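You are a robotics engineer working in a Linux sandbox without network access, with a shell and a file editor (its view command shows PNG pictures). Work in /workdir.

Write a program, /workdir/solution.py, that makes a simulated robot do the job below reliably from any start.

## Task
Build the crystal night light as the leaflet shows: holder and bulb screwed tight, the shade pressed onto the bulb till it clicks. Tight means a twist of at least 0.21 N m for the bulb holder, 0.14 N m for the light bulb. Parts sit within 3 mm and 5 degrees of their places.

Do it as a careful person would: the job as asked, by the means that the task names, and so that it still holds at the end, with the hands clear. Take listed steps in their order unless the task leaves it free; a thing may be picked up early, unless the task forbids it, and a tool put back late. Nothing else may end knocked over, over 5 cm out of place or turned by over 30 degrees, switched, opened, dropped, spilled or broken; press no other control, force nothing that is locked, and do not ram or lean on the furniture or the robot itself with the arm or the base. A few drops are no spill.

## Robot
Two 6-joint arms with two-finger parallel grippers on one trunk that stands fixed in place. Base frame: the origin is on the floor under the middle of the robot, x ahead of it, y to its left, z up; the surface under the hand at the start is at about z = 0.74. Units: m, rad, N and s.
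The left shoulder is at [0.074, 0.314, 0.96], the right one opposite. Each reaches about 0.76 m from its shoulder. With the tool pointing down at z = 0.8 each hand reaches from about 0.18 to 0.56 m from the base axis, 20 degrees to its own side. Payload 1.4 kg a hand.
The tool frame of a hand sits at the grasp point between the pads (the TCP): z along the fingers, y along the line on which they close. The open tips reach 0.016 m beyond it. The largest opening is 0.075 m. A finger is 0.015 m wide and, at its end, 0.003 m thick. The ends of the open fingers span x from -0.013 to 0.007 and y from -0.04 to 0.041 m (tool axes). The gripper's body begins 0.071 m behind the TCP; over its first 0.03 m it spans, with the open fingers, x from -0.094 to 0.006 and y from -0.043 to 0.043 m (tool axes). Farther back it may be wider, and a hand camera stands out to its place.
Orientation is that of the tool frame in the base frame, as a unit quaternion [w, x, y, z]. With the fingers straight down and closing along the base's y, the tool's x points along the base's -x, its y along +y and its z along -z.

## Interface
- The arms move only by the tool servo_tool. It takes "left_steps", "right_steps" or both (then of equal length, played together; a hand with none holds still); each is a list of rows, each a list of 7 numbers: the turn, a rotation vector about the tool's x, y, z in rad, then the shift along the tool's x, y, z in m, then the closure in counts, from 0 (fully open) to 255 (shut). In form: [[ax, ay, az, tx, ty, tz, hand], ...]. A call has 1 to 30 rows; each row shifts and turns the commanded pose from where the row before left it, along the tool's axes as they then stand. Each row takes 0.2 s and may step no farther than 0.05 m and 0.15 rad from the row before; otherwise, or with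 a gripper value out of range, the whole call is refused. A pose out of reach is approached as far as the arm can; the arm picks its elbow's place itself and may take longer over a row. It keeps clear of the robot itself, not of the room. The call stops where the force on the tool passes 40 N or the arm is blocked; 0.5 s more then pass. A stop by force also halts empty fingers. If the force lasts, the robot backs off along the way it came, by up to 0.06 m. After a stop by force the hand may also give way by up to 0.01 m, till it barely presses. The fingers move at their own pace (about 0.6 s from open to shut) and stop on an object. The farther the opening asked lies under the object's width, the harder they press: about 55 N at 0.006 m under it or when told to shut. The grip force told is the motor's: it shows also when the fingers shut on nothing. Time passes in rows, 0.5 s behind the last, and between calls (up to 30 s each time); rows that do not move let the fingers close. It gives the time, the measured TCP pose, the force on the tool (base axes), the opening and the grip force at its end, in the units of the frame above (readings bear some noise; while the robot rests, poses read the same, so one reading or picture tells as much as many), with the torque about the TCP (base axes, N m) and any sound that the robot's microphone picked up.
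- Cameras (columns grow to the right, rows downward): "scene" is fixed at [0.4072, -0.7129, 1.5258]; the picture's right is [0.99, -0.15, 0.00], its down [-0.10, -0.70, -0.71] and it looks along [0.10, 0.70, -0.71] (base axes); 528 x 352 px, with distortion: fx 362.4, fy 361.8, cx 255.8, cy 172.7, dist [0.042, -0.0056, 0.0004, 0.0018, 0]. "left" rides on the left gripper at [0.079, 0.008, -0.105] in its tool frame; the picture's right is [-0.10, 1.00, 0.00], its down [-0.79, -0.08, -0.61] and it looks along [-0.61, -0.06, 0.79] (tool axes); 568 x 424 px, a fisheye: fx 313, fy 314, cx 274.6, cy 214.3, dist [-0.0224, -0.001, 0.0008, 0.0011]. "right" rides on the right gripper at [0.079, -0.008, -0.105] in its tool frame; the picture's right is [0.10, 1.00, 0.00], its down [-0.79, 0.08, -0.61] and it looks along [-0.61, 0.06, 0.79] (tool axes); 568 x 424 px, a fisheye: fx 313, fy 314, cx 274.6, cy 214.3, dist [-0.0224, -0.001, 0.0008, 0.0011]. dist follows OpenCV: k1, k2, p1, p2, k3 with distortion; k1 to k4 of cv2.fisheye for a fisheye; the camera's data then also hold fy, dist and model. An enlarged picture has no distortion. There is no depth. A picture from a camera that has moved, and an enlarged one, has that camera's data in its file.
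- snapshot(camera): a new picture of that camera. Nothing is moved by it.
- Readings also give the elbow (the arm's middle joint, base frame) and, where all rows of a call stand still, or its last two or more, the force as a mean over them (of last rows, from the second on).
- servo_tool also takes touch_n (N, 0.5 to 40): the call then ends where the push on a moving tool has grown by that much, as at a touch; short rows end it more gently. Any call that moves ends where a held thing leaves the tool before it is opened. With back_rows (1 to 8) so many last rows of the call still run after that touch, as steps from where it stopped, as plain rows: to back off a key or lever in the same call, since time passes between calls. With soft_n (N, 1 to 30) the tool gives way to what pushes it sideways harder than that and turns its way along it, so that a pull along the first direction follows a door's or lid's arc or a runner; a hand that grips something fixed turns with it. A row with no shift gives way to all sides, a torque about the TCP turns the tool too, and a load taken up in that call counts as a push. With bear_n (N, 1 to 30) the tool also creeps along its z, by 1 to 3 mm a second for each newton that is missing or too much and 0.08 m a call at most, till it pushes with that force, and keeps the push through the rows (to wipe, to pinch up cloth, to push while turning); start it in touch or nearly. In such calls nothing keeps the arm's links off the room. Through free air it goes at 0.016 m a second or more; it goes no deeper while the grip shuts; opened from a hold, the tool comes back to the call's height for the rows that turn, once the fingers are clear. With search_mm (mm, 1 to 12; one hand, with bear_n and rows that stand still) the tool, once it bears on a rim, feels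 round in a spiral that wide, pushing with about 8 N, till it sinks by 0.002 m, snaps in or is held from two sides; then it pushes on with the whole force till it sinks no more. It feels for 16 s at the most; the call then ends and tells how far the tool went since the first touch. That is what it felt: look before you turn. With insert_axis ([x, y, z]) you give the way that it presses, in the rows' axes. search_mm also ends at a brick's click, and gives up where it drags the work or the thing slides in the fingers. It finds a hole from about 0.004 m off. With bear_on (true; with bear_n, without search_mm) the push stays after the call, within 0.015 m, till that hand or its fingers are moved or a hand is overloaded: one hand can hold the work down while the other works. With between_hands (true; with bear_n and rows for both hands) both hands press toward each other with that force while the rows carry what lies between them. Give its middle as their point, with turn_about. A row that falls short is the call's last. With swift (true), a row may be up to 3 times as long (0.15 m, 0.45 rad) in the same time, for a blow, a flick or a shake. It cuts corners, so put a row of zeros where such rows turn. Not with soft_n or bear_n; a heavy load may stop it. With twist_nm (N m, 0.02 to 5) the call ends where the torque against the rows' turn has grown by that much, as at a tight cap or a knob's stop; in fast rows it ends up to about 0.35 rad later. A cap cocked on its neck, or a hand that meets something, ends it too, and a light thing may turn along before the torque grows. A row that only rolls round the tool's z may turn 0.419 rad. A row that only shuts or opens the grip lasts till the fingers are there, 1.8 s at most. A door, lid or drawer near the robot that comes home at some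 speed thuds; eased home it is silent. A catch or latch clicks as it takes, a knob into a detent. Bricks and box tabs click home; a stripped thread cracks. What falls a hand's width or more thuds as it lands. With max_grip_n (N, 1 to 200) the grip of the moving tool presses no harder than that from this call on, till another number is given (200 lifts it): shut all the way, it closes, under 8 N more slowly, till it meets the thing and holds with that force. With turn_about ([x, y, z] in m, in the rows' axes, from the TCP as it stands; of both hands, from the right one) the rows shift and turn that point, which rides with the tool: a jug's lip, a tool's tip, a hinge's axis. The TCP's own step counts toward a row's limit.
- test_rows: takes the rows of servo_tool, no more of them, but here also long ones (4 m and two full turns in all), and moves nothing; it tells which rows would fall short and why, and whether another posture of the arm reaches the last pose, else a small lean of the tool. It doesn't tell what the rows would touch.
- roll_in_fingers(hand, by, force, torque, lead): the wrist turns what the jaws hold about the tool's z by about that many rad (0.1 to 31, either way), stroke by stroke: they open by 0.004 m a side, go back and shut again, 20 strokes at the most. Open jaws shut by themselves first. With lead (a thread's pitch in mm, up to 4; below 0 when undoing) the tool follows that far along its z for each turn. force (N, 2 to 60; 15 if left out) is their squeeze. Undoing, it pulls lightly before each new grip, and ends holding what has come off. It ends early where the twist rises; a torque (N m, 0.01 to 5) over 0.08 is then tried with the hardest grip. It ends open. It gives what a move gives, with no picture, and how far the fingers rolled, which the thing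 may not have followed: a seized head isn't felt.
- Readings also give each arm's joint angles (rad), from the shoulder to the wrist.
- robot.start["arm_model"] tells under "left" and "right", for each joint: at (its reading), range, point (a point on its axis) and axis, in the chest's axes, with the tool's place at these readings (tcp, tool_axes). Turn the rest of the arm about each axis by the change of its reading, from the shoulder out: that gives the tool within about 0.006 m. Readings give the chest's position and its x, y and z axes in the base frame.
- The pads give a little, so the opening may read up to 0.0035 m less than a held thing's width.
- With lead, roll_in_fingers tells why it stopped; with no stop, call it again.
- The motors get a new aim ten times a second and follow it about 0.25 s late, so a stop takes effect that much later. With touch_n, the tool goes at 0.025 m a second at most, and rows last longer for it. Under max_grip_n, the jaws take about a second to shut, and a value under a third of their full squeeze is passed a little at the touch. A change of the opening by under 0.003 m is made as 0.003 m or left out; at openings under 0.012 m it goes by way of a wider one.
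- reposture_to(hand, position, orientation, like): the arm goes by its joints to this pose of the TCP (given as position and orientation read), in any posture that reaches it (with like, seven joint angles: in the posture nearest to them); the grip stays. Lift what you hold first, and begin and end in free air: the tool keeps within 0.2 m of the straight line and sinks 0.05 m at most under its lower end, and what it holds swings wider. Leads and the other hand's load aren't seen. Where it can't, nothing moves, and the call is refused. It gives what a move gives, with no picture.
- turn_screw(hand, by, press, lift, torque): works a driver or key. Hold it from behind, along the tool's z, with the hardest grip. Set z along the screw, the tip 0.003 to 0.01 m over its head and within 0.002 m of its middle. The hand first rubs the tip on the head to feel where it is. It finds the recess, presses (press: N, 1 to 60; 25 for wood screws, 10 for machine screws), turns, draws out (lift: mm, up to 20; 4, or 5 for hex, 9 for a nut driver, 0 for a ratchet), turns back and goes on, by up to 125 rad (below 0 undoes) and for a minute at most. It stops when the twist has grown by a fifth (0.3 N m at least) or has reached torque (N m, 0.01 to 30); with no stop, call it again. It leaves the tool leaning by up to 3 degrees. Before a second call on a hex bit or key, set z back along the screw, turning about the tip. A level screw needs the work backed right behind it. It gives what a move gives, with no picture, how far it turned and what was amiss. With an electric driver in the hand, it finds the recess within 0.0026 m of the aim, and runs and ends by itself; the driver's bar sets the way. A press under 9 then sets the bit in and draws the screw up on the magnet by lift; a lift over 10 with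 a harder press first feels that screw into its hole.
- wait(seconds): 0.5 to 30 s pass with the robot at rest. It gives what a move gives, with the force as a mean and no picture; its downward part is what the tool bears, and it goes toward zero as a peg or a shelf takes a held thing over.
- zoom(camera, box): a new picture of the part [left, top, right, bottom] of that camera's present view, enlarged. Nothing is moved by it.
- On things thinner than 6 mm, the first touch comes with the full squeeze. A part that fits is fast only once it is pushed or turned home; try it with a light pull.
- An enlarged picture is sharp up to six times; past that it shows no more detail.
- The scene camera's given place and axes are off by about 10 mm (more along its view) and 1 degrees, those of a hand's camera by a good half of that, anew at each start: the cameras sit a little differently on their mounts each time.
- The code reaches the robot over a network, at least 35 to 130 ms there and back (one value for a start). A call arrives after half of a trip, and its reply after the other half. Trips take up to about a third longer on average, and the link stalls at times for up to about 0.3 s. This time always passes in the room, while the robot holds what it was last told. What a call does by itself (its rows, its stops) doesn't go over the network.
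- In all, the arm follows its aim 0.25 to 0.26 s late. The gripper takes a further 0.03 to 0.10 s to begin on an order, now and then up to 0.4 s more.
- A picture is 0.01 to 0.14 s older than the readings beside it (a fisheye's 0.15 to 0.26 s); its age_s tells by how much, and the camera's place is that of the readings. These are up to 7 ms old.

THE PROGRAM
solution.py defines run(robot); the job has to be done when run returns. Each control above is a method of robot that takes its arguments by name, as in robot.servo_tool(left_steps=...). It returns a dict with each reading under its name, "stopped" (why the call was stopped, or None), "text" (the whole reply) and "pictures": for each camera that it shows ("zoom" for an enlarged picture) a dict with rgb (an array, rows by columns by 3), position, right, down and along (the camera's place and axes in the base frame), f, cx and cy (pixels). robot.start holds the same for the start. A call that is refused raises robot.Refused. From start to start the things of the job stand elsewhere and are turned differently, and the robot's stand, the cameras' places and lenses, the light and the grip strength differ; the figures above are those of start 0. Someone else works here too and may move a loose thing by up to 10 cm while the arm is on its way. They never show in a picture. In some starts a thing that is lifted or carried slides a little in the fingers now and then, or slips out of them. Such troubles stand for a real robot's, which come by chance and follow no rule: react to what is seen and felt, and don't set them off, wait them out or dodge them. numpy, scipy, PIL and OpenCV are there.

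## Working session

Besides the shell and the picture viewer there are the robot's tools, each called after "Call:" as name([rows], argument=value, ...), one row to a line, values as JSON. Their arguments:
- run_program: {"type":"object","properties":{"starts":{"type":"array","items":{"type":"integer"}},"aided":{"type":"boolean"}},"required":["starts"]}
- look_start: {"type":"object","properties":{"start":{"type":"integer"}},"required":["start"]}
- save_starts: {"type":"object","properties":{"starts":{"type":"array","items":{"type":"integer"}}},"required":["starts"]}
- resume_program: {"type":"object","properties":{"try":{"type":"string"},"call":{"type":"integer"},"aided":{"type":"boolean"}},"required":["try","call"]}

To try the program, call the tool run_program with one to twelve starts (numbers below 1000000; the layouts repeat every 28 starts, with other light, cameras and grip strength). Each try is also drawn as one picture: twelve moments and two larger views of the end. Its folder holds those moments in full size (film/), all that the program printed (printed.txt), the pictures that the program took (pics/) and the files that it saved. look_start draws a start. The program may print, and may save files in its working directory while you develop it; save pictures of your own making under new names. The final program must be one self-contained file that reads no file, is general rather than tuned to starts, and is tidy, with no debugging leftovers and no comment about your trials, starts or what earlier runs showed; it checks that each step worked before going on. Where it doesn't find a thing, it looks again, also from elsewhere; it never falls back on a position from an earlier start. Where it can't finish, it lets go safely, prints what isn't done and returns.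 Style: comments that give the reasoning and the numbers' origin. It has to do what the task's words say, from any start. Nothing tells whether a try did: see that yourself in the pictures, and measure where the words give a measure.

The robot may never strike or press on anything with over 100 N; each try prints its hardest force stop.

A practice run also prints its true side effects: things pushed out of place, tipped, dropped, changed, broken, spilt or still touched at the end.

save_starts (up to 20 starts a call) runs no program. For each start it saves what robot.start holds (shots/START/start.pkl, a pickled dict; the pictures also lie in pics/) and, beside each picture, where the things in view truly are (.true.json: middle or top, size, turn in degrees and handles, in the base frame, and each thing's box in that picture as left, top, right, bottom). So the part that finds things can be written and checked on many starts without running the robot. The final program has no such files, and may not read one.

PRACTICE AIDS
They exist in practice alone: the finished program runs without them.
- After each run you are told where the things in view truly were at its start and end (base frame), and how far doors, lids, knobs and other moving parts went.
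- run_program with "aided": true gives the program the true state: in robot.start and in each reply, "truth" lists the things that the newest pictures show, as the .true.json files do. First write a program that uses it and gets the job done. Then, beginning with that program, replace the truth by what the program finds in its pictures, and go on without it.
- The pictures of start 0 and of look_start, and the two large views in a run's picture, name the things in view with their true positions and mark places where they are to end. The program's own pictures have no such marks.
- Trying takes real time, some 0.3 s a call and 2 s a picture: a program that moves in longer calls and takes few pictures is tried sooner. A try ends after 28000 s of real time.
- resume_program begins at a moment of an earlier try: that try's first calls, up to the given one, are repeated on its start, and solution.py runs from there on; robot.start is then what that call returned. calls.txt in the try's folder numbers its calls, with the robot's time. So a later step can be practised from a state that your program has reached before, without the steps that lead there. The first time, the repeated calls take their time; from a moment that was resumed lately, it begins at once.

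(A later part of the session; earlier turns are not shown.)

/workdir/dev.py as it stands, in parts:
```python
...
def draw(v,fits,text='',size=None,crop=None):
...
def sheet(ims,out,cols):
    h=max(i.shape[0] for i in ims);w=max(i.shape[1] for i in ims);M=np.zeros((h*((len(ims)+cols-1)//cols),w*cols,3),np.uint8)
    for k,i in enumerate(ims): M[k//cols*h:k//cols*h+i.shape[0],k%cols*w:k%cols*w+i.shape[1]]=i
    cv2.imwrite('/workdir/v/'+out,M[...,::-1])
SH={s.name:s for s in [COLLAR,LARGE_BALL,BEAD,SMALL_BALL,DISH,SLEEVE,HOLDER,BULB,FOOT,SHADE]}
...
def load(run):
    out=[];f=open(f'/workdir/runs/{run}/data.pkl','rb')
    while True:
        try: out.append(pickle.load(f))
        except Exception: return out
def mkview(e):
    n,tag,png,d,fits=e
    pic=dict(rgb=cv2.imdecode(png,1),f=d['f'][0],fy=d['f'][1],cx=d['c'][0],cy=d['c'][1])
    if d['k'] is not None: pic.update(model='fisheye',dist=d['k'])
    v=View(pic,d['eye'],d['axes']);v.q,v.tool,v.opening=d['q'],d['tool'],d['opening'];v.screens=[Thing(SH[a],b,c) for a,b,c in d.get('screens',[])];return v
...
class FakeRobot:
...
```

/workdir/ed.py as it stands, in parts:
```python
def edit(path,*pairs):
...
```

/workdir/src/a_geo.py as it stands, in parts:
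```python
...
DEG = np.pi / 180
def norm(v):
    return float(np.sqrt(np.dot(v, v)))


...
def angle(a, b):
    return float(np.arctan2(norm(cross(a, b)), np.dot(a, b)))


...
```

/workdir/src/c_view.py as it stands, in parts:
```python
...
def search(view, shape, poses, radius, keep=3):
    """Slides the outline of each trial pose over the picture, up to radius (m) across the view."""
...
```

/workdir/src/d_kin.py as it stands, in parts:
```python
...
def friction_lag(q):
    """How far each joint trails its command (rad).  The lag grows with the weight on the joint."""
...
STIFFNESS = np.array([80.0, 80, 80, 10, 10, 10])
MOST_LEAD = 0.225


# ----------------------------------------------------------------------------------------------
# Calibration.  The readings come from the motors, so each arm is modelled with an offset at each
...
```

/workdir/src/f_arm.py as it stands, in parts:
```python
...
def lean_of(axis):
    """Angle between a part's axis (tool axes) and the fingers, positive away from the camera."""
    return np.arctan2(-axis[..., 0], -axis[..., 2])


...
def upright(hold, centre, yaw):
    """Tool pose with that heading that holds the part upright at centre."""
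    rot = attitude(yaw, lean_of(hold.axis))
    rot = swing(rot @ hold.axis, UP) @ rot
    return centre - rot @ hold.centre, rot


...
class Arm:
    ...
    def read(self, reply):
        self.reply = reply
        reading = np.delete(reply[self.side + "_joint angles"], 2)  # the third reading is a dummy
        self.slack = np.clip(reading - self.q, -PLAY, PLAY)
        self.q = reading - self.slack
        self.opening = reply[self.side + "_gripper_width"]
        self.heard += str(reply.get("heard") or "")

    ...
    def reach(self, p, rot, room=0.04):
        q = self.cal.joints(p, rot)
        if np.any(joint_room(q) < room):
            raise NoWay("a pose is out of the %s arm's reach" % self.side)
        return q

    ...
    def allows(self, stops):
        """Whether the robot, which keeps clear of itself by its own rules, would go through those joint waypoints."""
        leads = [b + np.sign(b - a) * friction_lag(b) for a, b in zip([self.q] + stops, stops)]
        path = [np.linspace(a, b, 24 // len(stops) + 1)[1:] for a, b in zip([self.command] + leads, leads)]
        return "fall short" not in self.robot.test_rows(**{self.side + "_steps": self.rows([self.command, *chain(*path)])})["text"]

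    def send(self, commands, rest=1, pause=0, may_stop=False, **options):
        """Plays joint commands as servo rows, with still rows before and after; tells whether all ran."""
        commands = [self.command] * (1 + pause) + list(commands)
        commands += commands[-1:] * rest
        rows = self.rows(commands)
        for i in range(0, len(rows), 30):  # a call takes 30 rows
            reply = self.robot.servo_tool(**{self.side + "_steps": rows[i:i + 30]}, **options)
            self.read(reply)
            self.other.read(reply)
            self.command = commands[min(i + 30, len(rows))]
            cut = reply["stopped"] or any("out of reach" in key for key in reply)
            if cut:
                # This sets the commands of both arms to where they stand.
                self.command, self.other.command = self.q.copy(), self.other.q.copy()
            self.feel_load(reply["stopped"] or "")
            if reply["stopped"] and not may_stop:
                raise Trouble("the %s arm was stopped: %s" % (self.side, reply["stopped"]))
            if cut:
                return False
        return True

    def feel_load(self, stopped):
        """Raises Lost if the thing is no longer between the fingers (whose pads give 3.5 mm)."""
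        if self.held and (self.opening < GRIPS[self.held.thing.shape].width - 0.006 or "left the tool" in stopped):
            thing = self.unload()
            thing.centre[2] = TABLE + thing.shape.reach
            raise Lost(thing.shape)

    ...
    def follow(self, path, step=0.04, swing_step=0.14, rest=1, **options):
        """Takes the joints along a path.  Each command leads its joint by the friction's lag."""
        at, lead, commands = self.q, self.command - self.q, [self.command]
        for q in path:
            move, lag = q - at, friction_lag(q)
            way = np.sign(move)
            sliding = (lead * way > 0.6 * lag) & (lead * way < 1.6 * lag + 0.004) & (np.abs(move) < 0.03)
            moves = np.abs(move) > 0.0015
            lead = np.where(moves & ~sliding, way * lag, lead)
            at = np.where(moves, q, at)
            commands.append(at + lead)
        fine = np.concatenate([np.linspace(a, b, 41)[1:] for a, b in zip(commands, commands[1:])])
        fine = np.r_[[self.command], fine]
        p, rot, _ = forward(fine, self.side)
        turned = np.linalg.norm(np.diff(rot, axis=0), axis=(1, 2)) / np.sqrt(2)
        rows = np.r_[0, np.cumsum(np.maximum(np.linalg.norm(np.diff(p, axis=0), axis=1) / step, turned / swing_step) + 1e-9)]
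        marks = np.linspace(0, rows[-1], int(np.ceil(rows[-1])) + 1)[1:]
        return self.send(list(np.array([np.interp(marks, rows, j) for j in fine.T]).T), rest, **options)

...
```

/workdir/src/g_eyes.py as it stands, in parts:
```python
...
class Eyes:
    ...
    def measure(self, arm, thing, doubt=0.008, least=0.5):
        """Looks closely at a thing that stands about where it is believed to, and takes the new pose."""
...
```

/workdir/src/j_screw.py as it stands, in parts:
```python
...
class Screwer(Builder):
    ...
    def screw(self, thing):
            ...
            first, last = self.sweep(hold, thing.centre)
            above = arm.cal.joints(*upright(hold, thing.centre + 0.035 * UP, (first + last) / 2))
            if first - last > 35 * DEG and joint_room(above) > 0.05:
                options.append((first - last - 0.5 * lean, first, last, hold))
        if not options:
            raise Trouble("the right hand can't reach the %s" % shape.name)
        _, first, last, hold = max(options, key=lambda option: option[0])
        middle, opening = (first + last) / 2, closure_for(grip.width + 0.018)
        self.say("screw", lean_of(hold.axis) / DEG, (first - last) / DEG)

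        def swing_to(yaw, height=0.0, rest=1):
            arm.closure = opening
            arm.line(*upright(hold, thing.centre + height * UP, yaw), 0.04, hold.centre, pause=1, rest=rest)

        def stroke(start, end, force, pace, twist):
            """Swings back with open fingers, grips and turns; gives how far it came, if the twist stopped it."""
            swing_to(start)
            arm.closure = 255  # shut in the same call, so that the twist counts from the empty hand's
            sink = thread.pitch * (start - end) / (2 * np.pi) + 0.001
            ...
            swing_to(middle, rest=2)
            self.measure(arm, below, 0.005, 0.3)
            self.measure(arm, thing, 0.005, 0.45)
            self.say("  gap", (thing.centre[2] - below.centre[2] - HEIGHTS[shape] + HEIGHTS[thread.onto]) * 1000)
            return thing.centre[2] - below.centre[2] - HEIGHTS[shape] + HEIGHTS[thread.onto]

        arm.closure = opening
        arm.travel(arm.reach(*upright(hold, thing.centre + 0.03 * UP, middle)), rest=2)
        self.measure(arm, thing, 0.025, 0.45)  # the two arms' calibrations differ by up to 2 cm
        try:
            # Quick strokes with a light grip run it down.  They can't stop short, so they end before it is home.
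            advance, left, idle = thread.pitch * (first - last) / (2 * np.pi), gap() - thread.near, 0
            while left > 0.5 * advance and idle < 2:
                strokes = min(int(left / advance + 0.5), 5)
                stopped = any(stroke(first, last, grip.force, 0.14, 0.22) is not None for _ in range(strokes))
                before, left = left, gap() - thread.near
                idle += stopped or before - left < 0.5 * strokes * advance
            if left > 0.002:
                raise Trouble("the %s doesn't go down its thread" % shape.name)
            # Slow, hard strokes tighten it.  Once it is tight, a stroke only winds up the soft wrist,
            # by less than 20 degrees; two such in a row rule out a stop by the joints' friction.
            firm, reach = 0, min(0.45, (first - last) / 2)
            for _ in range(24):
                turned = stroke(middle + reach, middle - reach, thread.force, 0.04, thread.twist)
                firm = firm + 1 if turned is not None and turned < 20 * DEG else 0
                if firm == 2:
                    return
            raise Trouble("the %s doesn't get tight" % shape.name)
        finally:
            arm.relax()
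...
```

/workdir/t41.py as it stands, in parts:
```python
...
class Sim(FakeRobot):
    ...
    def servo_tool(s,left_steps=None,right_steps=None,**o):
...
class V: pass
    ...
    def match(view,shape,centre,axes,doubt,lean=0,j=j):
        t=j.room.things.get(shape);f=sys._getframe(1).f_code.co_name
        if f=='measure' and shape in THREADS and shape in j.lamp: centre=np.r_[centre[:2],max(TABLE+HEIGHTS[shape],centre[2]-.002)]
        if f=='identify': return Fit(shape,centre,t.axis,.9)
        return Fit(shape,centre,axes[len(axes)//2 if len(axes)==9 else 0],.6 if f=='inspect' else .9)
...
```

Call:
run_program(starts=[0], aided=true)

```text
start 0: the program crashed; ended at 11 s after 5 calls; force stops 0; side effects: none; picture: runs/045_start0/film.png
truly, at the start (base frame, m): night light foot middle [0.462, 0.001, 0.838], turned -28.0 degrees; bronze collar middle [0.309, 0.271, 0.746], turned 84.0 degrees; large crystal ball middle [0.505, 0.295, 0.769], turned 93.0 degrees; brass bead middle [0.348, 0.17, 0.75], turned -96.0 degrees; small crystal ball middle [0.567, 0.428, 0.758], turned 89.0 degrees; drip dish middle [0.594, 0.269, 0.759], turned 88.0 degrees; candle sleeve middle [0.459, 0.206, 0.767], turned 9.0 degrees; bulb holder middle [0.406, -0.357, 0.763], turned 60.0 degrees; light bulb middle [0.481, -0.183, 0.756], turned -77.0 degrees; small lampshade middle [0.529, -0.346, 0.795], turned -84.0 degrees; lampshade board middle [0.458, -0.345, 0.751], turned -97.0 degrees; folded blue t-shirt middle [0.465, -0.76, 0.771], turned -89.0 degrees; folded blue t-shirt middle [0.475, -0.756, 0.75], turned -91.0 degrees; crystal ball board middle [0.495, 0.247, 0.749], turned -96.0 degrees
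truly, at the end (base frame, m): night light foot middle [0.462, 0.001, 0.838], turned -28.0 degrees; bronze collar middle [0.309, 0.271, 0.746], turned 84.0 degrees; large crystal ball middle [0.505, 0.295, 0.769], turned 93.0 degrees; brass bead middle [0.348, 0.17, 0.75], turned -96.0 degrees; small crystal ball middle [0.567, 0.428, 0.758], turned 89.0 degrees; drip dish middle [0.594, 0.269, 0.759], turned 88.0 degrees; candle sleeve middle [0.459, 0.206, 0.767], turned 9.0 degrees; bulb holder middle [0.406, -0.357, 0.763], turned 60.0 degrees; light bulb middle [0.481, -0.183, 0.756], turned -77.0 degrees; small lampshade middle [0.529, -0.346, 0.795], turned -84.0 degrees; crystal ball board middle [0.495, 0.247, 0.749], turned -96.0 degrees
start [219.6 508.1 958.  295.8 -93.9 959.8]
time: 10.7
left_position: [0.2221, 0.5108, 0.9309]
left_orientation: [0.001, -0.005, 1.0, 0.009]
left_contact_force: [-0.1, 0.6, 0.4]
left_mean force: [-0.08, 0.27, 0.97]
left_torque: [0.01, 0.04, 0.03]
left_gripper_width: 0.0751
left_grasp_force: 0.0
left_joint angles: [-0.792, 0.094, 0.0, 1.922, 1.112, 1.583, -0.782]
left_elbow: [0.0918, 0.3319, 1.2231]
right_position: [0.0205, -0.0809, 0.9681]
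right_orientation: [-0.01, 0.003, 1.0, 0.003]
right_contact_force: [1.1, 1.4, 0.9]
right_mean force: [0.59, 1.41, 1.05]
right_torque: [0.04, -0.01, 0.1]
right_gripper_width: 0.0751
right_grasp_force: 0.1
right_joint angles: [1.534, -0.208, 0.0, 2.061, 1.283, 1.55, 1.541]
right_elbow: [0.0589, -0.333
Traceback (most recent call last):
  File "solution.py", line 15, in run
    row=int(re.search(r'row (\d+)',txt).group(1));short=float(re.search(r'short by ([\d.]+) m',txt).group(1))
            ~~~~~~~~~^^^^^^^^^^^^^^^^^^
TypeError: expected string or bytes-like object, got 'NoneType'
```

```bash
cd /workdir && cat > solution.py <<'EOF'
import re, numpy as np
np.set_printoptions(precision=1,suppress=True,linewidth=200)
def run(robot):
    def go(side,step,n,rest=2):
        r=robot.servo_tool(**{side+'_steps':[list(step)+[0]]*n+[[0]*7]*rest})
        return r
    def P(r): return np.r_[r['left_position'],r['right_position']]*1000
    go('right',[0,0,0,0,0.04,0],7)
    go('left',[0,0,0,-0.007,-0.04,0],10)
    r=go('left',[0,0,0,0,0,0.02],2);r=go('left',[0,0,0,0,0,-0.02],2);print('start',P(r))
    for k in range(5):
        go('left',[0,0,0,0,0,0.02],2)
        r=go('right',[0,0,0,0,0.02,0],11)
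        key=[x for x in r if 'out of reach' in x];txt=r[key[0]] if key else None
        if not txt: print('no cut',P(r),r['stopped']);return
        if k==0: print([l for l in r['text'].split('\n') if 'reach' in l or 'stop' in l])
        row=int(re.search(r'row (\d+)',txt).group(1));short=float(re.search(r'short by ([\d.]+) m',txt).group(1))
        print(' cut',txt,P(r),r['stopped'])
        go('right',[0,0,0,0,-(row*0.02-short)/8,0],8)
        r=go('left',[0,0,0,0,0,-0.02],2);print('back',P(r))
EOF
```

```text
(no output)
```

Call:
run_program(starts=[0], aided=true)

```text
start 0: the program ran to its end; ended at 44 s after 24 calls; force stops 0; side effects: none; picture: runs/046_start0/film.png
truly, at the start (base frame, m): night light foot middle [0.462, 0.001, 0.838], turned -28.0 degrees; bronze collar middle [0.309, 0.271, 0.746], turned 84.0 degrees; large crystal ball middle [0.505, 0.295, 0.769], turned 93.0 degrees; brass bead middle [0.348, 0.17, 0.75], turned -96.0 degrees; small crystal ball middle [0.567, 0.428, 0.758], turned 89.0 degrees; drip dish middle [0.594, 0.269, 0.759], turned 88.0 degrees; candle sleeve middle [0.459, 0.206, 0.767], turned 9.0 degrees; bulb holder middle [0.406, -0.357, 0.763], turned 60.0 degrees; light bulb middle [0.481, -0.183, 0.756], turned -77.0 degrees; small lampshade middle [0.529, -0.346, 0.795], turned -84.0 degrees; lampshade board middle [0.458, -0.345, 0.751], turned -97.0 degrees; folded blue t-shirt middle [0.465, -0.76, 0.771], turned -89.0 degrees; folded blue t-shirt middle [0.475, -0.756, 0.75], turned -91.0 degrees; crystal ball board middle [0.495, 0.247, 0.749], turned -96.0 degrees
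truly, at the end (base frame, m): night light foot middle [0.462, 0.001, 0.838], turned -28.0 degrees; bronze collar middle [0.309, 0.271, 0.746], turned 84.0 degrees; large crystal ball middle [0.505, 0.295, 0.769], turned 93.0 degrees; brass bead middle [0.348, 0.17, 0.75], turned -96.0 degrees; small crystal ball middle [0.567, 0.428, 0.758], turned 89.0 degrees; drip dish middle [0.594, 0.269, 0.759], turned 88.0 degrees; candle sleeve middle [0.459, 0.206, 0.767], turned 9.0 degrees; bulb holder middle [0.406, -0.357, 0.763], turned 60.0 degrees; light bulb middle [0.481, -0.183, 0.756], turned -77.0 degrees; small lampshade middle [0.529, -0.346, 0.795], turned -84.0 degrees; crystal ball board middle [0.495, 0.247, 0.749], turned -96.0 degrees; lampshade board middle [0.458, -0.345, 0.751], turned -97.0 degrees
start [ 292.9  109.5  957.   295.5 -132.7  962.7]
['right hand out of reach, approached as far as the arm can: row 5 (row 5: the arm would meet the other arm; short by 0.011 m and 0.0 rad)']
 cut row 5 (row 5: the arm would meet the other arm; short by 0.011 m and 0.0 rad) [295.4 109.4 928.1 301.7 -48.5 962.5] None
back [ 292.3  111.6  954.7  295.9 -127.8  958.2]
 cut row 5 (row 5: the arm would meet the other arm; short by 0.011 m and 0.0 rad) [295.7 110.2 927.2 300.8 -48.  961.7] None
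back [ 293.   112.1  954.6  297.3 -127.7  958.7]
 cut row 5 (row 5: the arm would meet the other arm; short by 0.011 m and 0.0 rad) [296.6 109.7 928.3 298.1 -48.8 960.9] None
back [ 294.   111.8  955.1  296.2 -128.1  959.3]
 cut row 5 (row 5: the arm would meet the other arm; short by 0.013 m and 0.0 rad) [297.1 109.6 928.1 298.8 -48.8 962.2] None
back [ 294.5  111.2  955.4  295.5 -128.   957.7]
 cut row 5 (row 5: the arm would meet the other arm; short by 0.014 m and 0.0 rad) [296.4 109.8 926.3 299.4 -48.1 962.7] None
back [ 293.5  111.6  955.2  295.6 -127.4  958.5]
```

```bash
cd /workdir && cat > t81.py <<'EOF'
import glob,re,numpy as np
np.set_printoptions(precision=1,suppress=True,linewidth=200)
rows=[]
for d in sorted(glob.glob('runs/04[2-4]_*/log.txt')):
    L=open(d).read().split('\n')
    for i,l in enumerate(L):
        if '=== grasp' in l:
            for m in L[i+1:i+4]:
                g=re.search(r'#(\d+) (.*) ([\d.]+)/([\d.]+) measure \[([^\]]*)\] (\S+)',m)
                if g:
                    v=np.array(g[5].split(),float);rows.append((d[5:-8],g[1],g[2],float(g[3]),v,float(g[6])));break
n=np.array([np.linalg.norm(r[4]) for r in rows]);s=np.array([r[3] for r in rows])
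print(len(rows),'good',np.percentile(n[s>.6],[50,75,90,95,98,100]))
for r in rows:
    if r[3]<.6 or np.linalg.norm(r[4])>14: print(*r)
EOF
python3 t81.py; sed -n 1,400p src/c_view.py | grep -n "def search" -A42
```

```text
363 good [ 2.8  4.4  6.8  8.6 11.1 14. ]
042_start113 130 sleeve 0.33 [ 6.9 -9.3  8.9] 44.53
042_start125 77 l ball 0.17 [ 4.6  2.5 -8.2] 2.051
043_start127 58 l ball 0.09 [-10.8   4.   17.8] 5.4
043_start141 70 l ball 0.04 [ 9.2 13.2 13.9] 5.597
043_start154 53 collar 0.41 [  8.6 -13.7  -5.2] 35.2
044_start113 120 sleeve 0.32 [ 1.7 -8.9  5.4] 43.4
044_start141 131 sleeve 0.47 [  7.2 -13.7  -2.1] 39.75
044_start152 67 l ball 0.15 [ -1.7 -13.8   8.8] 3.642
044_start153 74 s bead 0.27 [-9.3 10.1 12.8] 4.136
044_start153 79 s bead 0.33 [-11.    0.2  15.2] 17.18
044_start153 84 s bead 0.12 [-3.1 10.3 17.5] 10.64
127:def search(view, shape, poses, radius, keep=3):
128-    """Slides the outline of each trial pose over the picture, up to radius (m) across the view."""
129-    scale = view.scale(poses[0][0])
130-    shrink = int(np.clip(scale * shape.radius / 22, 1, 6))
131-    pad = int(radius * scale / shrink) + 2
132-    field = view.directions(shrink, 0.9)
133-    found = []
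134-    for centre, axis in poses:
135-        _, _, w, u, n = view.lines(shape, centre, axis, max(shape.reach / 14, 2 * shrink / scale))
136-        if len(u) < 8:
137-            continue
138-        cell = np.round(u / shrink).astype(int)
139-        lo, hi = cell.min(0), cell.max(0) + 1
140-        stamp = np.zeros((*(hi - lo)[::-1], 2), np.float32)
141-        np.add.at(stamp, (cell[:, 1] - lo[1], cell[:, 0] - lo[0]),
142-                  w[:, None] * np.c_[n[:, 0] ** 2 - n[:, 1] ** 2, 2 * n[:, 0] * n[:, 1]])
143-        if (hi - lo).max() > 900:
144-            continue
145-        window = cv2.warpAffine(field, np.float32([[1, 0, pad - lo[0]], [0, 1, pad - lo[1]]]),
146-                                tuple(int(x) for x in hi - lo + 2 * pad), flags=cv2.INTER_NEAREST)
147-        _, best, _, at = cv2.minMaxLoc(cv2.matchTemplate(window, stamp, cv2.TM_CCORR))
148-        mid = view.project(centre)
149-        move = swing(view.rays(mid), view.rays(mid + (np.array(at) - pad) * shrink))
150-        found.append(Fit(shape, view.eye + move @ (centre - view.eye), move @ axis, best / w.sum()))
151-    return sorted(found, key=lambda f: -f.score)[:keep]
152-
153-
154-def refine(view, start, place=0.01, lean=0.2, first=0.0012):
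155-    """Pulls the outline onto the edges.  place (m) and lean (rad) tie it to its starting pose."""
156-    shape, centre, axis = start.shape, start.centre.copy(), start.axis.copy()
157-    scale = view.scale(centre)
158-    fine = max(0.8, scale * 1.2e-4)
159-    blur = 0.7 if fine < 1 else 1.0
160-    spacing = max(shape.reach / 40, 2.5 / scale)
161-    for width in np.r_[np.geomspace(max(first * scale, 1.5 * fine), fine, 7), fine]:
162-        points, tangents, w, u, n = view.lines(shape, centre, axis, spacing)
163-        ok = view.usable(u) & ~view.covered(points)
164-        shown = w[ok].sum() / max(w.sum(), 1)
165-        if ok.sum() < 12:
166-            return Fit(shape, centre, axis, 0.0, None, shown)
167-        points, tangents, w, u, n = points[ok], tangents[ok], w[ok], u[ok], n[ok]
168-        reach = int(2.5 * width) + 2
169-        g = view.edges(u, n, reach, blur)
```

```bash
cd /workdir && cat > t82.py <<'EOF'
from dev import *
j=Job(FakeRobot())
ims=[]
for run,n,off in [('042_start113',130,[6.9,-9.3,8.9]),('043_start154',53,[8.6,-13.7,-5.2]),('044_start113',120,[1.7,-8.9,5.4]),('044_start141',131,[7.2,-13.7,-2.1]),('044_start153',74,[-9.3,10.1,12.8]),('044_start153',79,[-11,.2,15.2]),('044_start153',84,[-3.1,10.3,17.5])]:
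    D=load(run);e=[x for x in D if x[0]==n][0];v=mkview(e);name,c,a,s=e[4][0];c0=c-np.array(off)/1000
    prev=[x for x in D if x[0]<n and x[1]=='inspect'][-1];a0=prev[4][0][2]
    f=j.match(v,SH[name],c0,[a0],0.02,0.15)
    print(run,n,name,'%.2f/%.2f'%(f.score,f.shown),(f.centre-c0)*1000,angle(f.axis,a0)/DEG)
    ims.append(draw(v,[f,Fit(SH[name],c0,a0)],'%s %d %.2f'%(run,n,f.score),300))
sheet(ims,'a.png',4)
EOF
python3 t82.py
```

```text
042_start113 130 candle sleeve 0.07/1.00 [  5.38 -10.35   6.99] 3.855264866342447
043_start154 53 bronze collar 0.18/0.97 [ -0.54 -20.52  -1.21] 8.374203517256868
044_start113 120 candle sleeve 0.06/1.00 [  6.39 -12.15  -2.96] 3.488594401873719
044_start141 131 candle sleeve 0.07/1.00 [  4.99 -11.4   -2.99] 1.7277672734364524
044_start153 74 brass bead 0.24/1.00 [14.19  1.78  2.39] 4.452072757759404
044_start153 79 brass bead 0.91/0.51 [22.47 -1.26  7.64] 2.490048510163818
044_start153 84 brass bead 0.18/1.00 [25.25  7.97  5.48] 11.242897374480458
```

View /workdir/v/a.png

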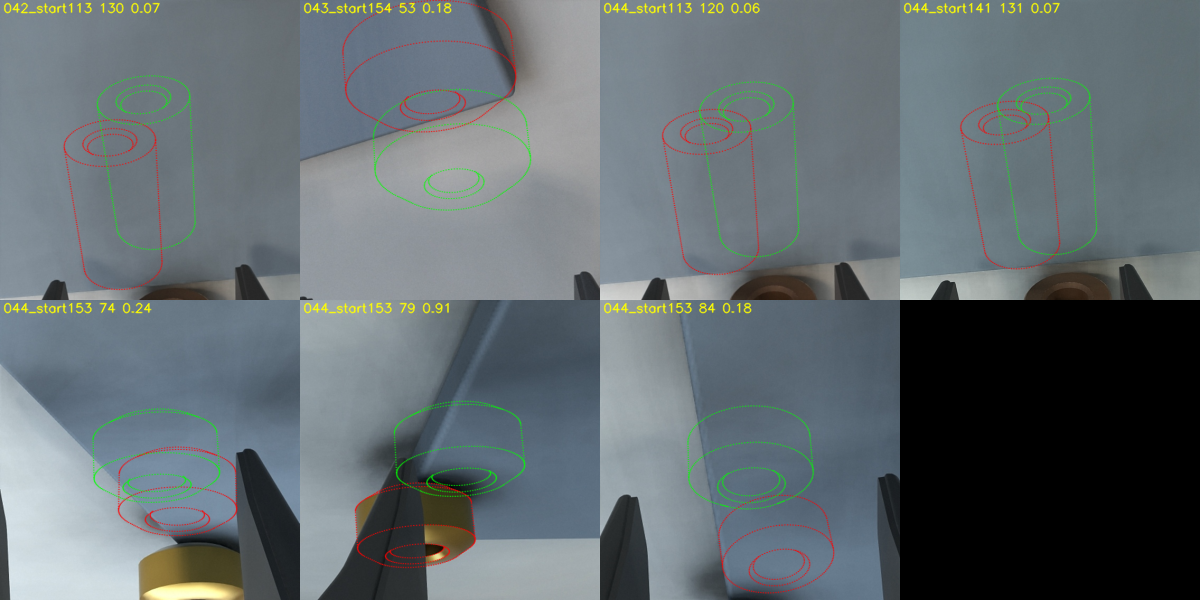

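```bash
cd /workdir && sed -n 110,183p src/d_kin.py; cat > t83.py <<'EOF'
from dev import *
for run,ns,t0,t1 in [('044_start113',[119,120,121,123,126,127,128],398,425),('044_start153',[73,74,78,79,84,89,90],236,287)]:
    D=load(run);M=pickle.load(open('runs/%s/moves.pkl'%run,'rb'))
    for e in D:
        if e[0] in ns:
            q=e[3]['q'];m=min([m for m in M if t0<m['t']<t1 and m['side']=='left'],key=lambda m:norm(m['q']-q))
            print(run,e[0],e[1],'q',q,'dq',(m['q']-q)*1000,'c-q',(m['c']-m['q'])*1000,'t %.1f'%m['t'],m['n'],m['rest'],'F',m['F'])
EOF
python3 t83.py
```

```text
        self.side, self.mount_place, self.mount_axes = side, mount_place, mount_axes
        self.set(np.zeros(15))
        self.sightings, self.plumbs, self.tips = [], [], []

    def set(self, x):
        self.x = x
        self.shift = x[6:9] + forward(self.MIDDLE, self.side)[0] - forward(self.MIDDLE + x[:6], self.side)[0]
        self.eye, self.axes = self.mount_place + x[9:12], turn(x[12:]) @ self.mount_axes

    def tool(self, q):
        p, rot, _ = forward(q + self.x[:6], self.side)
        return p + self.shift, rot

    def joints(self, p, rot):
        return inverse(p - self.shift, rot, self.side) - self.x[:6]

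    def camera(self, q):
        p, rot = self.tool(q)
        return p + rot @ self.eye, rot @ self.axes

    def readings(self, picture):
        """The joint readings behind a picture; its camera pose has more digits than they do."""
        rot = nearest_rotation(np.c_[picture["right"], picture["down"], picture["along"]]) @ self.mount_axes.T
        return inverse(picture["position"] - rot @ self.mount_place, rot, self.side, np.inf)

    def note(self, view, fit, mark):
        """Files a sighting of a thing that stands at the same place as long as it has this mark."""
        spread = np.linalg.inv(fit.info + np.diag([0.02 ** -2] * 3 + [0.1 ** -2] * 3))[:3, :3]
        d = fit.centre - view.eye
        # The joints' play leaves about 0.6 mm; an edge may lie 0.8 px off, which tells on the distance.
        far = 0.005 + 0.8 / (fit.shape.radius * view.scale(fit.centre))
        spread = spread + 0.0006 ** 2 * np.eye(3) + far ** 2 * np.outer(d, d)
        root = np.linalg.cholesky(np.linalg.inv(view.axes.T @ spread @ view.axes)).T
        self.sightings.append((view.q, view.axes.T @ d, root, mark))
        if fit.shape is FOOT:
            # The foot stands plumb, which tells how the camera is tilted.
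            spread = np.linalg.inv(fit.info + np.diag([0.02 ** -2] * 3 + [0.1 ** -2] * 3))[3:, 3:]
            t = np.cross(np.eye(3), fit.axis) @ view.axes
            root = np.linalg.cholesky(np.linalg.inv(t.T @ spread @ t + 0.006 ** 2 * np.eye(3))).T
            self.plumbs.append((view.q, view.axes.T @ fit.axis, root))

    def forget(self, mark):
        self.sightings = [row for row in self.sightings if row[3] is not mark]

    def solve(self):
        """Refits the model; gives the place of each mark."""
        def columns(rows, *shapes):
            return [np.array([row[i] for row in rows]).reshape(-1, *shape) for i, shape in enumerate(shapes)]

        marks = list(dict.fromkeys(row[3] for row in self.sightings))
        index = np.array([marks.index(row[3]) for row in self.sightings], int)
        height, doubt = columns([(m.height, m.doubt) for m in marks], (), ())
        q, seen, root = columns(self.sightings, (6,), (3,), (3, 3))
        plumb_q, plumb, plumb_root = columns(self.plumbs, (6,), (3,), (3, 3))
        tip, tip_ray = columns(self.tips, (3,), (3,))

        def misfit(x):
            self.set(x[:15])
            eye, axes = self.camera(q)
            places = x[15:].reshape(-1, 3)
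            gap = np.einsum("nij,nj->ni", root, np.einsum("nji,nj->ni", axes, places[index] - eye) - seen)
            lean = np.einsum("nij,nj->ni", plumb_root, self.camera(plumb_q)[1][:, 2] - plumb)
            fingers = (unit((tip - self.eye) @ self.axes) - tip_ray) / 0.002
            soft = np.r_[gap.ravel(), lean.ravel(), (places[:, 2] - height) / doubt]  # a misfit among these counts little
            return np.r_[soft / (1 + (soft / 2.5) ** 2) ** 0.25, fingers.ravel(), x[:15] / self.SPREAD]

        eye, axes = self.camera(q)
        guess = eye + np.einsum("nij,nj->ni", axes, seen)
        start = np.concatenate([self.x] + [np.median(guess[index == i], 0) for i in range(len(marks))])
        result = least_squares(misfit, start, x_scale=np.r_[self.SPREAD, [0.005] * 3 * len(marks)], max_nfev=40)
        self.set(result.x[:15])
        return dict(zip(marks, result.x[15:].reshape(-1, 3)))


044_start113 119 inspect q [ 0.11  0.81  1.25  0.55  1.59 -0.05] dq [-0.94 -1.18 -0.5   0.57 -2.24  1.83] c-q [ -5.88  13.7  -13.74 -14.8  -10.73 -11.55] t 400.2 6 2 F [-3.0, -0.5, -0.7]
044_start113 120 measure q [ 0.1   1.23  0.55  1.04  1.58 -0.13] dq [-1.19 -2.77 -4.82  0.34 -0.47  1.24] c-q [ -9.4   39.88 -12.34  27.39 -11.4  -11.22] t 407.7 2 2 F [-4.8, 0.4, 0.1]
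044_start113 121 new q [0.27 0.3  1.43 0.98 1.61 0.02] dq [-3.09 10.28  1.54  0.46 -2.53 -1.33] c-q [ 14.63 -37.29  22.14 -27.29  19.24  18.22] t 411.1 7 2 F [4.2, -1.0, 1.0]
044_start113 123 new q [ 0.01  0.34  1.42  1.2   1.58 -0.06] dq [-1.31 -0.11 -0.01 -0.35 -0.58  1.82] c-q [ -0.7   11.15 -14.39  22.85 -13.73 -11.06] t 413.2 3 2 F [-1.5, -0.1, -0.9]
044_start113 126 inspect q [ 0.1   0.83  1.22  0.56  1.59 -0.05] dq [-1.24  0.33 -1.56  0.48 -0.76  1.68] c-q [ -4.31  18.84 -11.6  -14.83  -5.94 -12.  ] t 418.0 6 2 F [-3.5, -1.1, -0.6]
044_start113 127 measure q [ 0.08  0.71  1.76 -0.21  1.53 -0.12] dq [-0.99  0.27 -2.6   2.71 -0.56  1.09] c-q [-10.63 -37.86  25.33 -21.37  -7.73 -13.52] t 422.7 3 2 F [2.6, -1.1, -1.7]
044_start113 128 measure q [ 0.08  0.76  1.8  -0.3   1.53 -0.12] dq [-0.51 -0.95 -1.69  2.98 -2.4   1.95] c-q [ -9.85  17.31  24.54 -21.94  17.86 -14.46] t 424.8 5 1 F [0.8, -0.2, 1.0]
044_start153 73 inspect q [-0.01  1.16  0.61  1.22  1.57  0.01] dq [-0.08  0.65  2.06  1.42  1.04 -0.56] c-q [ -9.28 -11.78  92.55 -50.61  16.74  11.49] t 236.6 6 2 F [0.2, -1.0, 0.8]
044_start153 74 measure q [-0.05  0.59  1.98  0.04  1.42 -0.17] dq [-1.49 -0.84 -1.04  0.54  2.69 -0.18] c-q [ -5.49 -38.51 -37.12 -48.13 -13.17 -13.52] t 241.0 4 2 F [0.9, -1.0, -1.1]
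044_start153 78 inspect q [-0.01  1.18  0.59  1.23  1.57  0.01] dq [-0.46 -3.37  6.1  -2.75  1.38 -1.23] c-q [ -7.79   0.17  60.32 -33.16  12.48  16.28] t 249.0 6 2 F [1.0, 0.1, 1.2]
044_start153 79 measure q [0.08 0.63 1.91 0.15 1.93 0.49] dq [-1.83  0.6   0.58  1.02  0.87 -2.08] c-q [  8.68 -51.29 -26.27 -52.6   21.93  13.14] t 253.7 6 2 F [0.2, 1.0, -1.5]
044_start153 84 measure q [0.01 0.66 1.75 0.35 1.65 0.16] dq [ 0.35 -0.07 -2.29  0.55  2.37 -0.23] c-q [  4.44 -31.12 -22.36 -51.6   16.93  10.96] t 271.1 3 2 F [-1.5, 1.3, 0.1]
044_start153 89 measure q [-0.14  0.68  1.81  0.29  1.08 -0.69] dq [1.46 0.64 2.21 0.27 2.8  2.11] c-q [ -9.56 -48.55 -28.39 -35.48 -20.53 -18.24] t 283.9 7 2 F [-1.3, -0.5, -2.2]
044_start153 90 measure q [-0.14  0.77  1.68  0.25  1.07 -0.71] dq [-0.12 -0.87  0.7  -1.28  1.61  0.41] c-q [ -9.25  10.76   7.37 -43.7  -17.11 -10.61] t 286.0 5 1 F [-1.9, -0.9, 0.1]
```

```bash
cd /workdir && cat > t84.py <<'EOF'
from dev import *
import re
rows=[]
for d in sorted(glob.glob('runs/04[2-4]_*/log.txt')):
    try: M=pickle.load(open(d[:-7]+'moves.pkl','rb'))
    except Exception: continue
    T=np.array([m['t'] for m in M]);L=open(d).read().split('\n')
    for i,l in enumerate(L):
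        if '=== grasp' in l:
            for m in L[i+1:i+4]:
                g=re.search(r'(\d+) #(\d+) (.*) ([\d.]+)/([\d.]+) measure \[([^\]]*)\] (\S+)',m)
                if g:
                    k=np.argmin(np.abs(T-float(g[1])+.3));mv=M[k]
                    if mv['rest']!=2: break
                    rate=np.abs(mv['q']-mv['q0'])/max(mv['n'],1)
                    rows.append(np.r_[rate,norm(np.array(g[6].split(),float)) if float(g[4])>.6 else 40]);break
R=np.array(rows);print(len(R))
for name,x in (('elbow',R[:,2]),('shoulder',R[:,1]),('q1',R[:,0]),('wrist',R[:,3:6].max(1))):
    print(name)
    for a,b in zip([0,.05,.1,.13,.16,.2,.25],[.05,.1,.13,.16,.2,.25,1]):
        s=R[(x>=a)&(x<b),6]
        if len(s): print('  ',a,b,len(s),np.percentile(s,[50,90,100]))
EOF
python3 t84.py
```

```text
362
elbow
   0 0.05 114 [ 2.31  4.66 40.  ]
   0.05 0.1 67 [2.73 5.87 9.51]
   0.1 0.13 31 [2.1  3.98 6.7 ]
   0.13 0.16 61 [ 3.1   8.58 40.  ]
   0.16 0.2 39 [ 3.09  9.09 13.99]
   0.2 0.25 41 [ 5.51  9.52 40.  ]
   0.25 1 9 [40. 40. 40.]
shoulder
   0 0.05 210 [ 2.56  6.53 40.  ]
   0.05 0.1 113 [ 3.14  8.74 40.  ]
   0.1 0.13 24 [ 2.96  6.87 12.71]
   0.13 0.16 11 [ 3.17 40.   40.  ]
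   0.16 0.2 2 [20.67 36.13 40.  ]
   0.2 0.25 2 [40. 40. 40.]
q1
   0 0.05 358 [ 2.83  7.59 40.  ]
   0.05 0.1 2 [ 7.76 12.53 13.72]
   0.1 0.13 2 [3.02 3.36 3.45]
wrist
   0 0.05 6 [2.03 2.75 3.17]
   0.05 0.1 52 [ 2.49  4.55 40.  ]
   0.1 0.13 101 [ 2.42  5.65 40.  ]
   0.13 0.16 43 [ 2.24  5.09 13.99]
   0.16 0.2 46 [ 2.49  8.6  40.  ]
   0.2 0.25 63 [ 3.65  9.49 40.  ]
   0.25 1 51 [ 4.8  11.11 40.  ]
```

```bash
cd /workdir && head -20 src/a_geo.py && cat > /tmp/e.py <<'EOF'
from ed import edit
edit('src/f_arm.py',
('            self.command = commands[min(i + 30, len(rows))]','            self.feel_load(reply["stopped"] or "")'),
'''            self.command = commands[min(i + 30, len(rows))]
            short = re.search(r"row (\\d+): .*short by (\\S+) m and (\\S+) rad", reply["text"])
            if reply["stopped"]:  # this sets the commands of both arms to where they stand
                self.command, self.other.command = self.q.copy(), self.other.q.copy()
            elif short:  # a row out of reach is the last, and the command stays about that far before its end
                n, lag = i + int(short[1]), 2 * friction_lag(self.q)
                share = max(float(short[2]) / (norm(rows[n - 1][3:6]) + 0.001), float(short[3]) / (norm(rows[n - 1][:3]) + 0.01))
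                self.command = self.q + np.clip(commands[n] + min(share, 1) * (commands[n - 1] - commands[n]) - self.q, -lag, lag)
            cut = reply["stopped"] or any("out of reach" in key for key in reply)
''',
'''        rows = np.r_[0, np.cumsum(np.maximum(np.linalg.norm(np.diff(p, axis=0), axis=1) / step, turned / swing_step) + 1e-9)]''',
'''        shares = np.c_[np.linalg.norm(np.diff(p, axis=0), axis=1) / step, turned / swing_step, np.abs(np.diff(fine, axis=0)) / JOINT_STEP]
        rows = np.r_[0, np.cumsum(shares.max(1) + 1e-9)]''')
edit('src/d_kin.py','''MOST_LEAD = 0.225
''','''MOST_LEAD = 0.225
# A joint that is asked to turn farther in a row falls behind, and still moves when the next picture is taken.
JOINT_STEP = np.array([0.12, 0.12, 0.12, 0.18, 0.18, 0.18])
''')
edit('src/j_screw.py','''        self.measure(arm, thing, 0.025, 0.45)  # the two arms' calibrations differ by up to 2 cm
''','''        self.measure(arm, thing, 0.025, 0.45)  # the two arms' calibrations differ by up to 2 cm
        first, last = allowed(first), allowed(last)
        self.say("screw", lean_of(hold.axis) / DEG, (first - middle) / DEG, (last - middle) / DEG)
''',
'''        self.say("screw", lean_of(hold.axis) / DEG, (first - last) / DEG)

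''','''
        def allowed(end):
            """That end of the stroke, or a nearer one if the robot finds its arms too close together there."""
            for end in np.linspace(end, middle, 8)[:5]:
                if arm.allows([arm.reach(*upright(hold, thing.centre, yaw), 0.0) for yaw in np.linspace(middle, end, 4)]):
                    break
            return end

''',
'min(0.45, (first - last) / 2)','min(0.45, first - middle, middle - last)')
EOF
PYTHONPATH=. python3 /tmp/e.py; sed -n 120,142p src/f_arm.py; cat ed.py
```

```text
from itertools import chain, islice, product

import cv2
import numpy as np
from scipy.optimize import least_squares
from scipy.spatial.transform import Rotation

# ----------------------------------------------------------------------------------------------
# Geometry
# ----------------------------------------------------------------------------------------------
UP = np.array([0.0, 0.0, 1.0])
DEG = np.pi / 180


def norm(v):
    return float(np.sqrt(np.dot(v, v)))


def unit(v):
    v = np.asarray(v, float)
        q = self.cal.joints(p, rot)
        if np.any(joint_room(q) < room):
            raise NoWay("a pose is out of the %s arm's reach" % self.side)
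        return q

    # ---- moving ----
    def rows(self, commands):
        """The servo rows that lead from each joint command to the next."""
        p, rot, _ = forward(commands, self.side)
        return [[*map(float, rotvec(rot[i].T @ rot[i + 1])), *map(float, rot[i].T @ (p[i + 1] - p[i])), self.closure]
                for i in range(len(p) - 1)]

    def allows(self, stops):
        """Whether the robot, which keeps clear of itself by its own rules, would go through those joint waypoints."""
        leads = [b + np.sign(b - a) * friction_lag(b) for a, b in zip([self.q] + stops, stops)]
        path = [np.linspace(a, b, 24 // len(stops) + 1)[1:] for a, b in zip([self.command] + leads, leads)]
        return "fall short" not in self.robot.test_rows(**{self.side + "_steps": self.rows([self.command, *chain(*path)])})["text"]

    def send(self, commands, rest=1, pause=0, may_stop=False, **options):
        """Plays joint commands as servo rows, with still rows before and after; tells whether all ran."""
        commands = [self.command] * (1 + pause) + list(commands)
        commands += commands[-1:] * rest
        rows = self.rows(commands)
def edit(path,*pairs):
    s=open(path).read()
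    for a,b in zip(pairs[::2],pairs[1::2]):
        if isinstance(a,tuple):
            i=s.index(a[0]);k=s.index(a[1],i) if a[1] else len(s);assert s.count(a[0])==1,a[0];s=s[:i]+b+s[k:]
        else:
            assert s.count(a)==1,(s.count(a),a);s=s.replace(a,b)
    open(path,'w').write(s)
```

```bash
cd /workdir && sed -i '1s/^/import re\n/' src/a_geo.py && grep -n "self.say(" src/[a-w]*_*.py | cut -c1-210; grep -n "nudges" src/*.py | cut -c1-120
```

```text
src/g_eyes.py:108:            self.say("  thread", (fit.centre - there) @ sight * 1000, clearness)
src/ga_map.py:300:        self.say("leaflet", leaflet.centre * 1000, np.arctan2(*leaflet.axes[1::-1, 0]) / DEG)
src/ga_map.py:321:        self.say("LOCATE", shape.name)
src/ga_map.py:363:            self.say("  margin", total.max() - total[np.abs(axes @ ball.axis) < np.cos(20 * DEG)].max(), angle(ball.axis, UP) / DEG)
src/ga_map.py:386:            self.say("  margin", margin(thing.axis), [round(f.score, 2) for f in looks[-1]], angle(thing.axis, UP) / DEG)
src/h_hands.py:74:        self.say("at grasp", arm.settle(thing.centre - rot @ seat, rot, seat, 0.0012, 0.0009, 0.035), arm.nudges - n, (arm.pose()[0] - thing.centre + rot @ seat) * 1000)
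src/h_hands.py:76:        self.say("gripped", arm.opening, arm.reply[arm.side + "_grasp_force"])
src/h_hands.py:171:        self.say("SET ASIDE", shape.name)
src/h_hands.py:216:        self.say("=== grasp", plan[2].hold.thing.shape.name, plan[1].side, "shift" if plan[3] else "", plan[0], plan[2].kind, angle(plan[2].rot[:, 2], -UP) / DEG)
src/i_build.py:86:            self.say("=== drag", arm.side, foot.centre * 1000, site * 1000, height, lean_of(hold.axis) / DEG, self.site_cost(foot.centre), self.site_cost(site))
src/i_build.py:100:            self.say("  rod gripped", arm.opening)
src/i_build.py:110:                self.say("  dragged", (p + rot @ SEATS[0] - stop - height * UP) * 1000, ahead * 1000)
src/i_build.py:145:        self.say("way", cost, (yaw - arm.heading(self.room.things[FOOT].centre)) / DEG, gap)
src/i_build.py:162:            self.say("  step", height, arm.poise(*over(0), hold.end(), height, level), arm.nudges - n, (arm.pose()[0] + arm.pose()[1] @ hold.end() - tip) * 1000)
src/i_build.py:164:        self.say("  down", miss * 1000)
src/i_build.py:181:                self.say("  pivot", by / DEG, (arm.pose()[0] - over(height)[0]) * 1000, arm.opening)
src/i_build.py:183:            self.say("  seat", (arm.pose()[0] - over(seat)[0]) * 1000, arm.opening)
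src/j_screw.py:49:        self.say("steady", arm.settle(*upright(hold, dish.centre, yaw), seat, 0.0012, 0.002, 0.04, 4), (yaw - arm.heading(dish.centre)) / DEG)
src/j_screw.py:51:        self.say("steadied", arm.opening)
src/j_screw.py:94:        self.say("set_on", lean_of(hold.axis) / DEG, first / DEG, last / DEG)
src/j_screw.py:108:            self.say("  step", arm.poise(*over(0.007), hold.end(), height, level))
src/j_screw.py:110:        self.say("  on", miss * 1000)
src/j_screw.py:117:            self.say("  turned", (arm.pose()[0] - over(0, last)[0]) * 1000)
src/j_screw.py:162:            self.say("  stroke", through, twist, turned / DEG, (arm.pose()[0] + rot @ hold.centre - thing.centre) * 1000, arm.opening, arm.reply["right_torque"][2], rotvec(arm.cal.tool(arm.co
src/j_screw.py:173:            self.say("  gap", (thing.centre[2] - below.centre[2] - HEIGHTS[shape] + HEIGHTS[thread.onto]) * 1000)
src/j_screw.py:180:        self.say("screw", lean_of(hold.axis) / DEG, (first - middle) / DEG, (last - middle) / DEG)
src/k_shade.py:101:            self.say("  press", force, going, (arm.pose()[0] - p0) * 1000, rotvec(rot0 @ arm.pose()[1].T) / DEG, arm.reply[arm.side + "_contact_force"], self.right.heard)
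src/k_shade.py:138:                self.say("  step", arm.poise(*over(0), hold.centre, 0.009, 0.0007))
src/k_shade.py:140:                self.say("  sunk", miss * 1000)
src/k_shade.py:166:        self.say("retake", arm.side, cost, lean_of(hold.axis) / DEG)
src/l_job.py:30:                self.say("TROUBLE", error)
src/f_arm.py:89:        self.nudges = 0
src/f_arm.py:254:            self.nudges += 1
src/h_hands.py:73:        n = arm.nudges
src/h_hands.py:74:        self.say("at grasp", arm.settle(thing.centre - rot @ seat, rot, seat, 0.0012, 0.0009, 0.035), 
src/i_build.py:161:            n = arm.nudges
src/i_build.py:162:            self.say("  step", height, arm.poise(*over(0), hold.end(), height, level), arm.nudges - n
```

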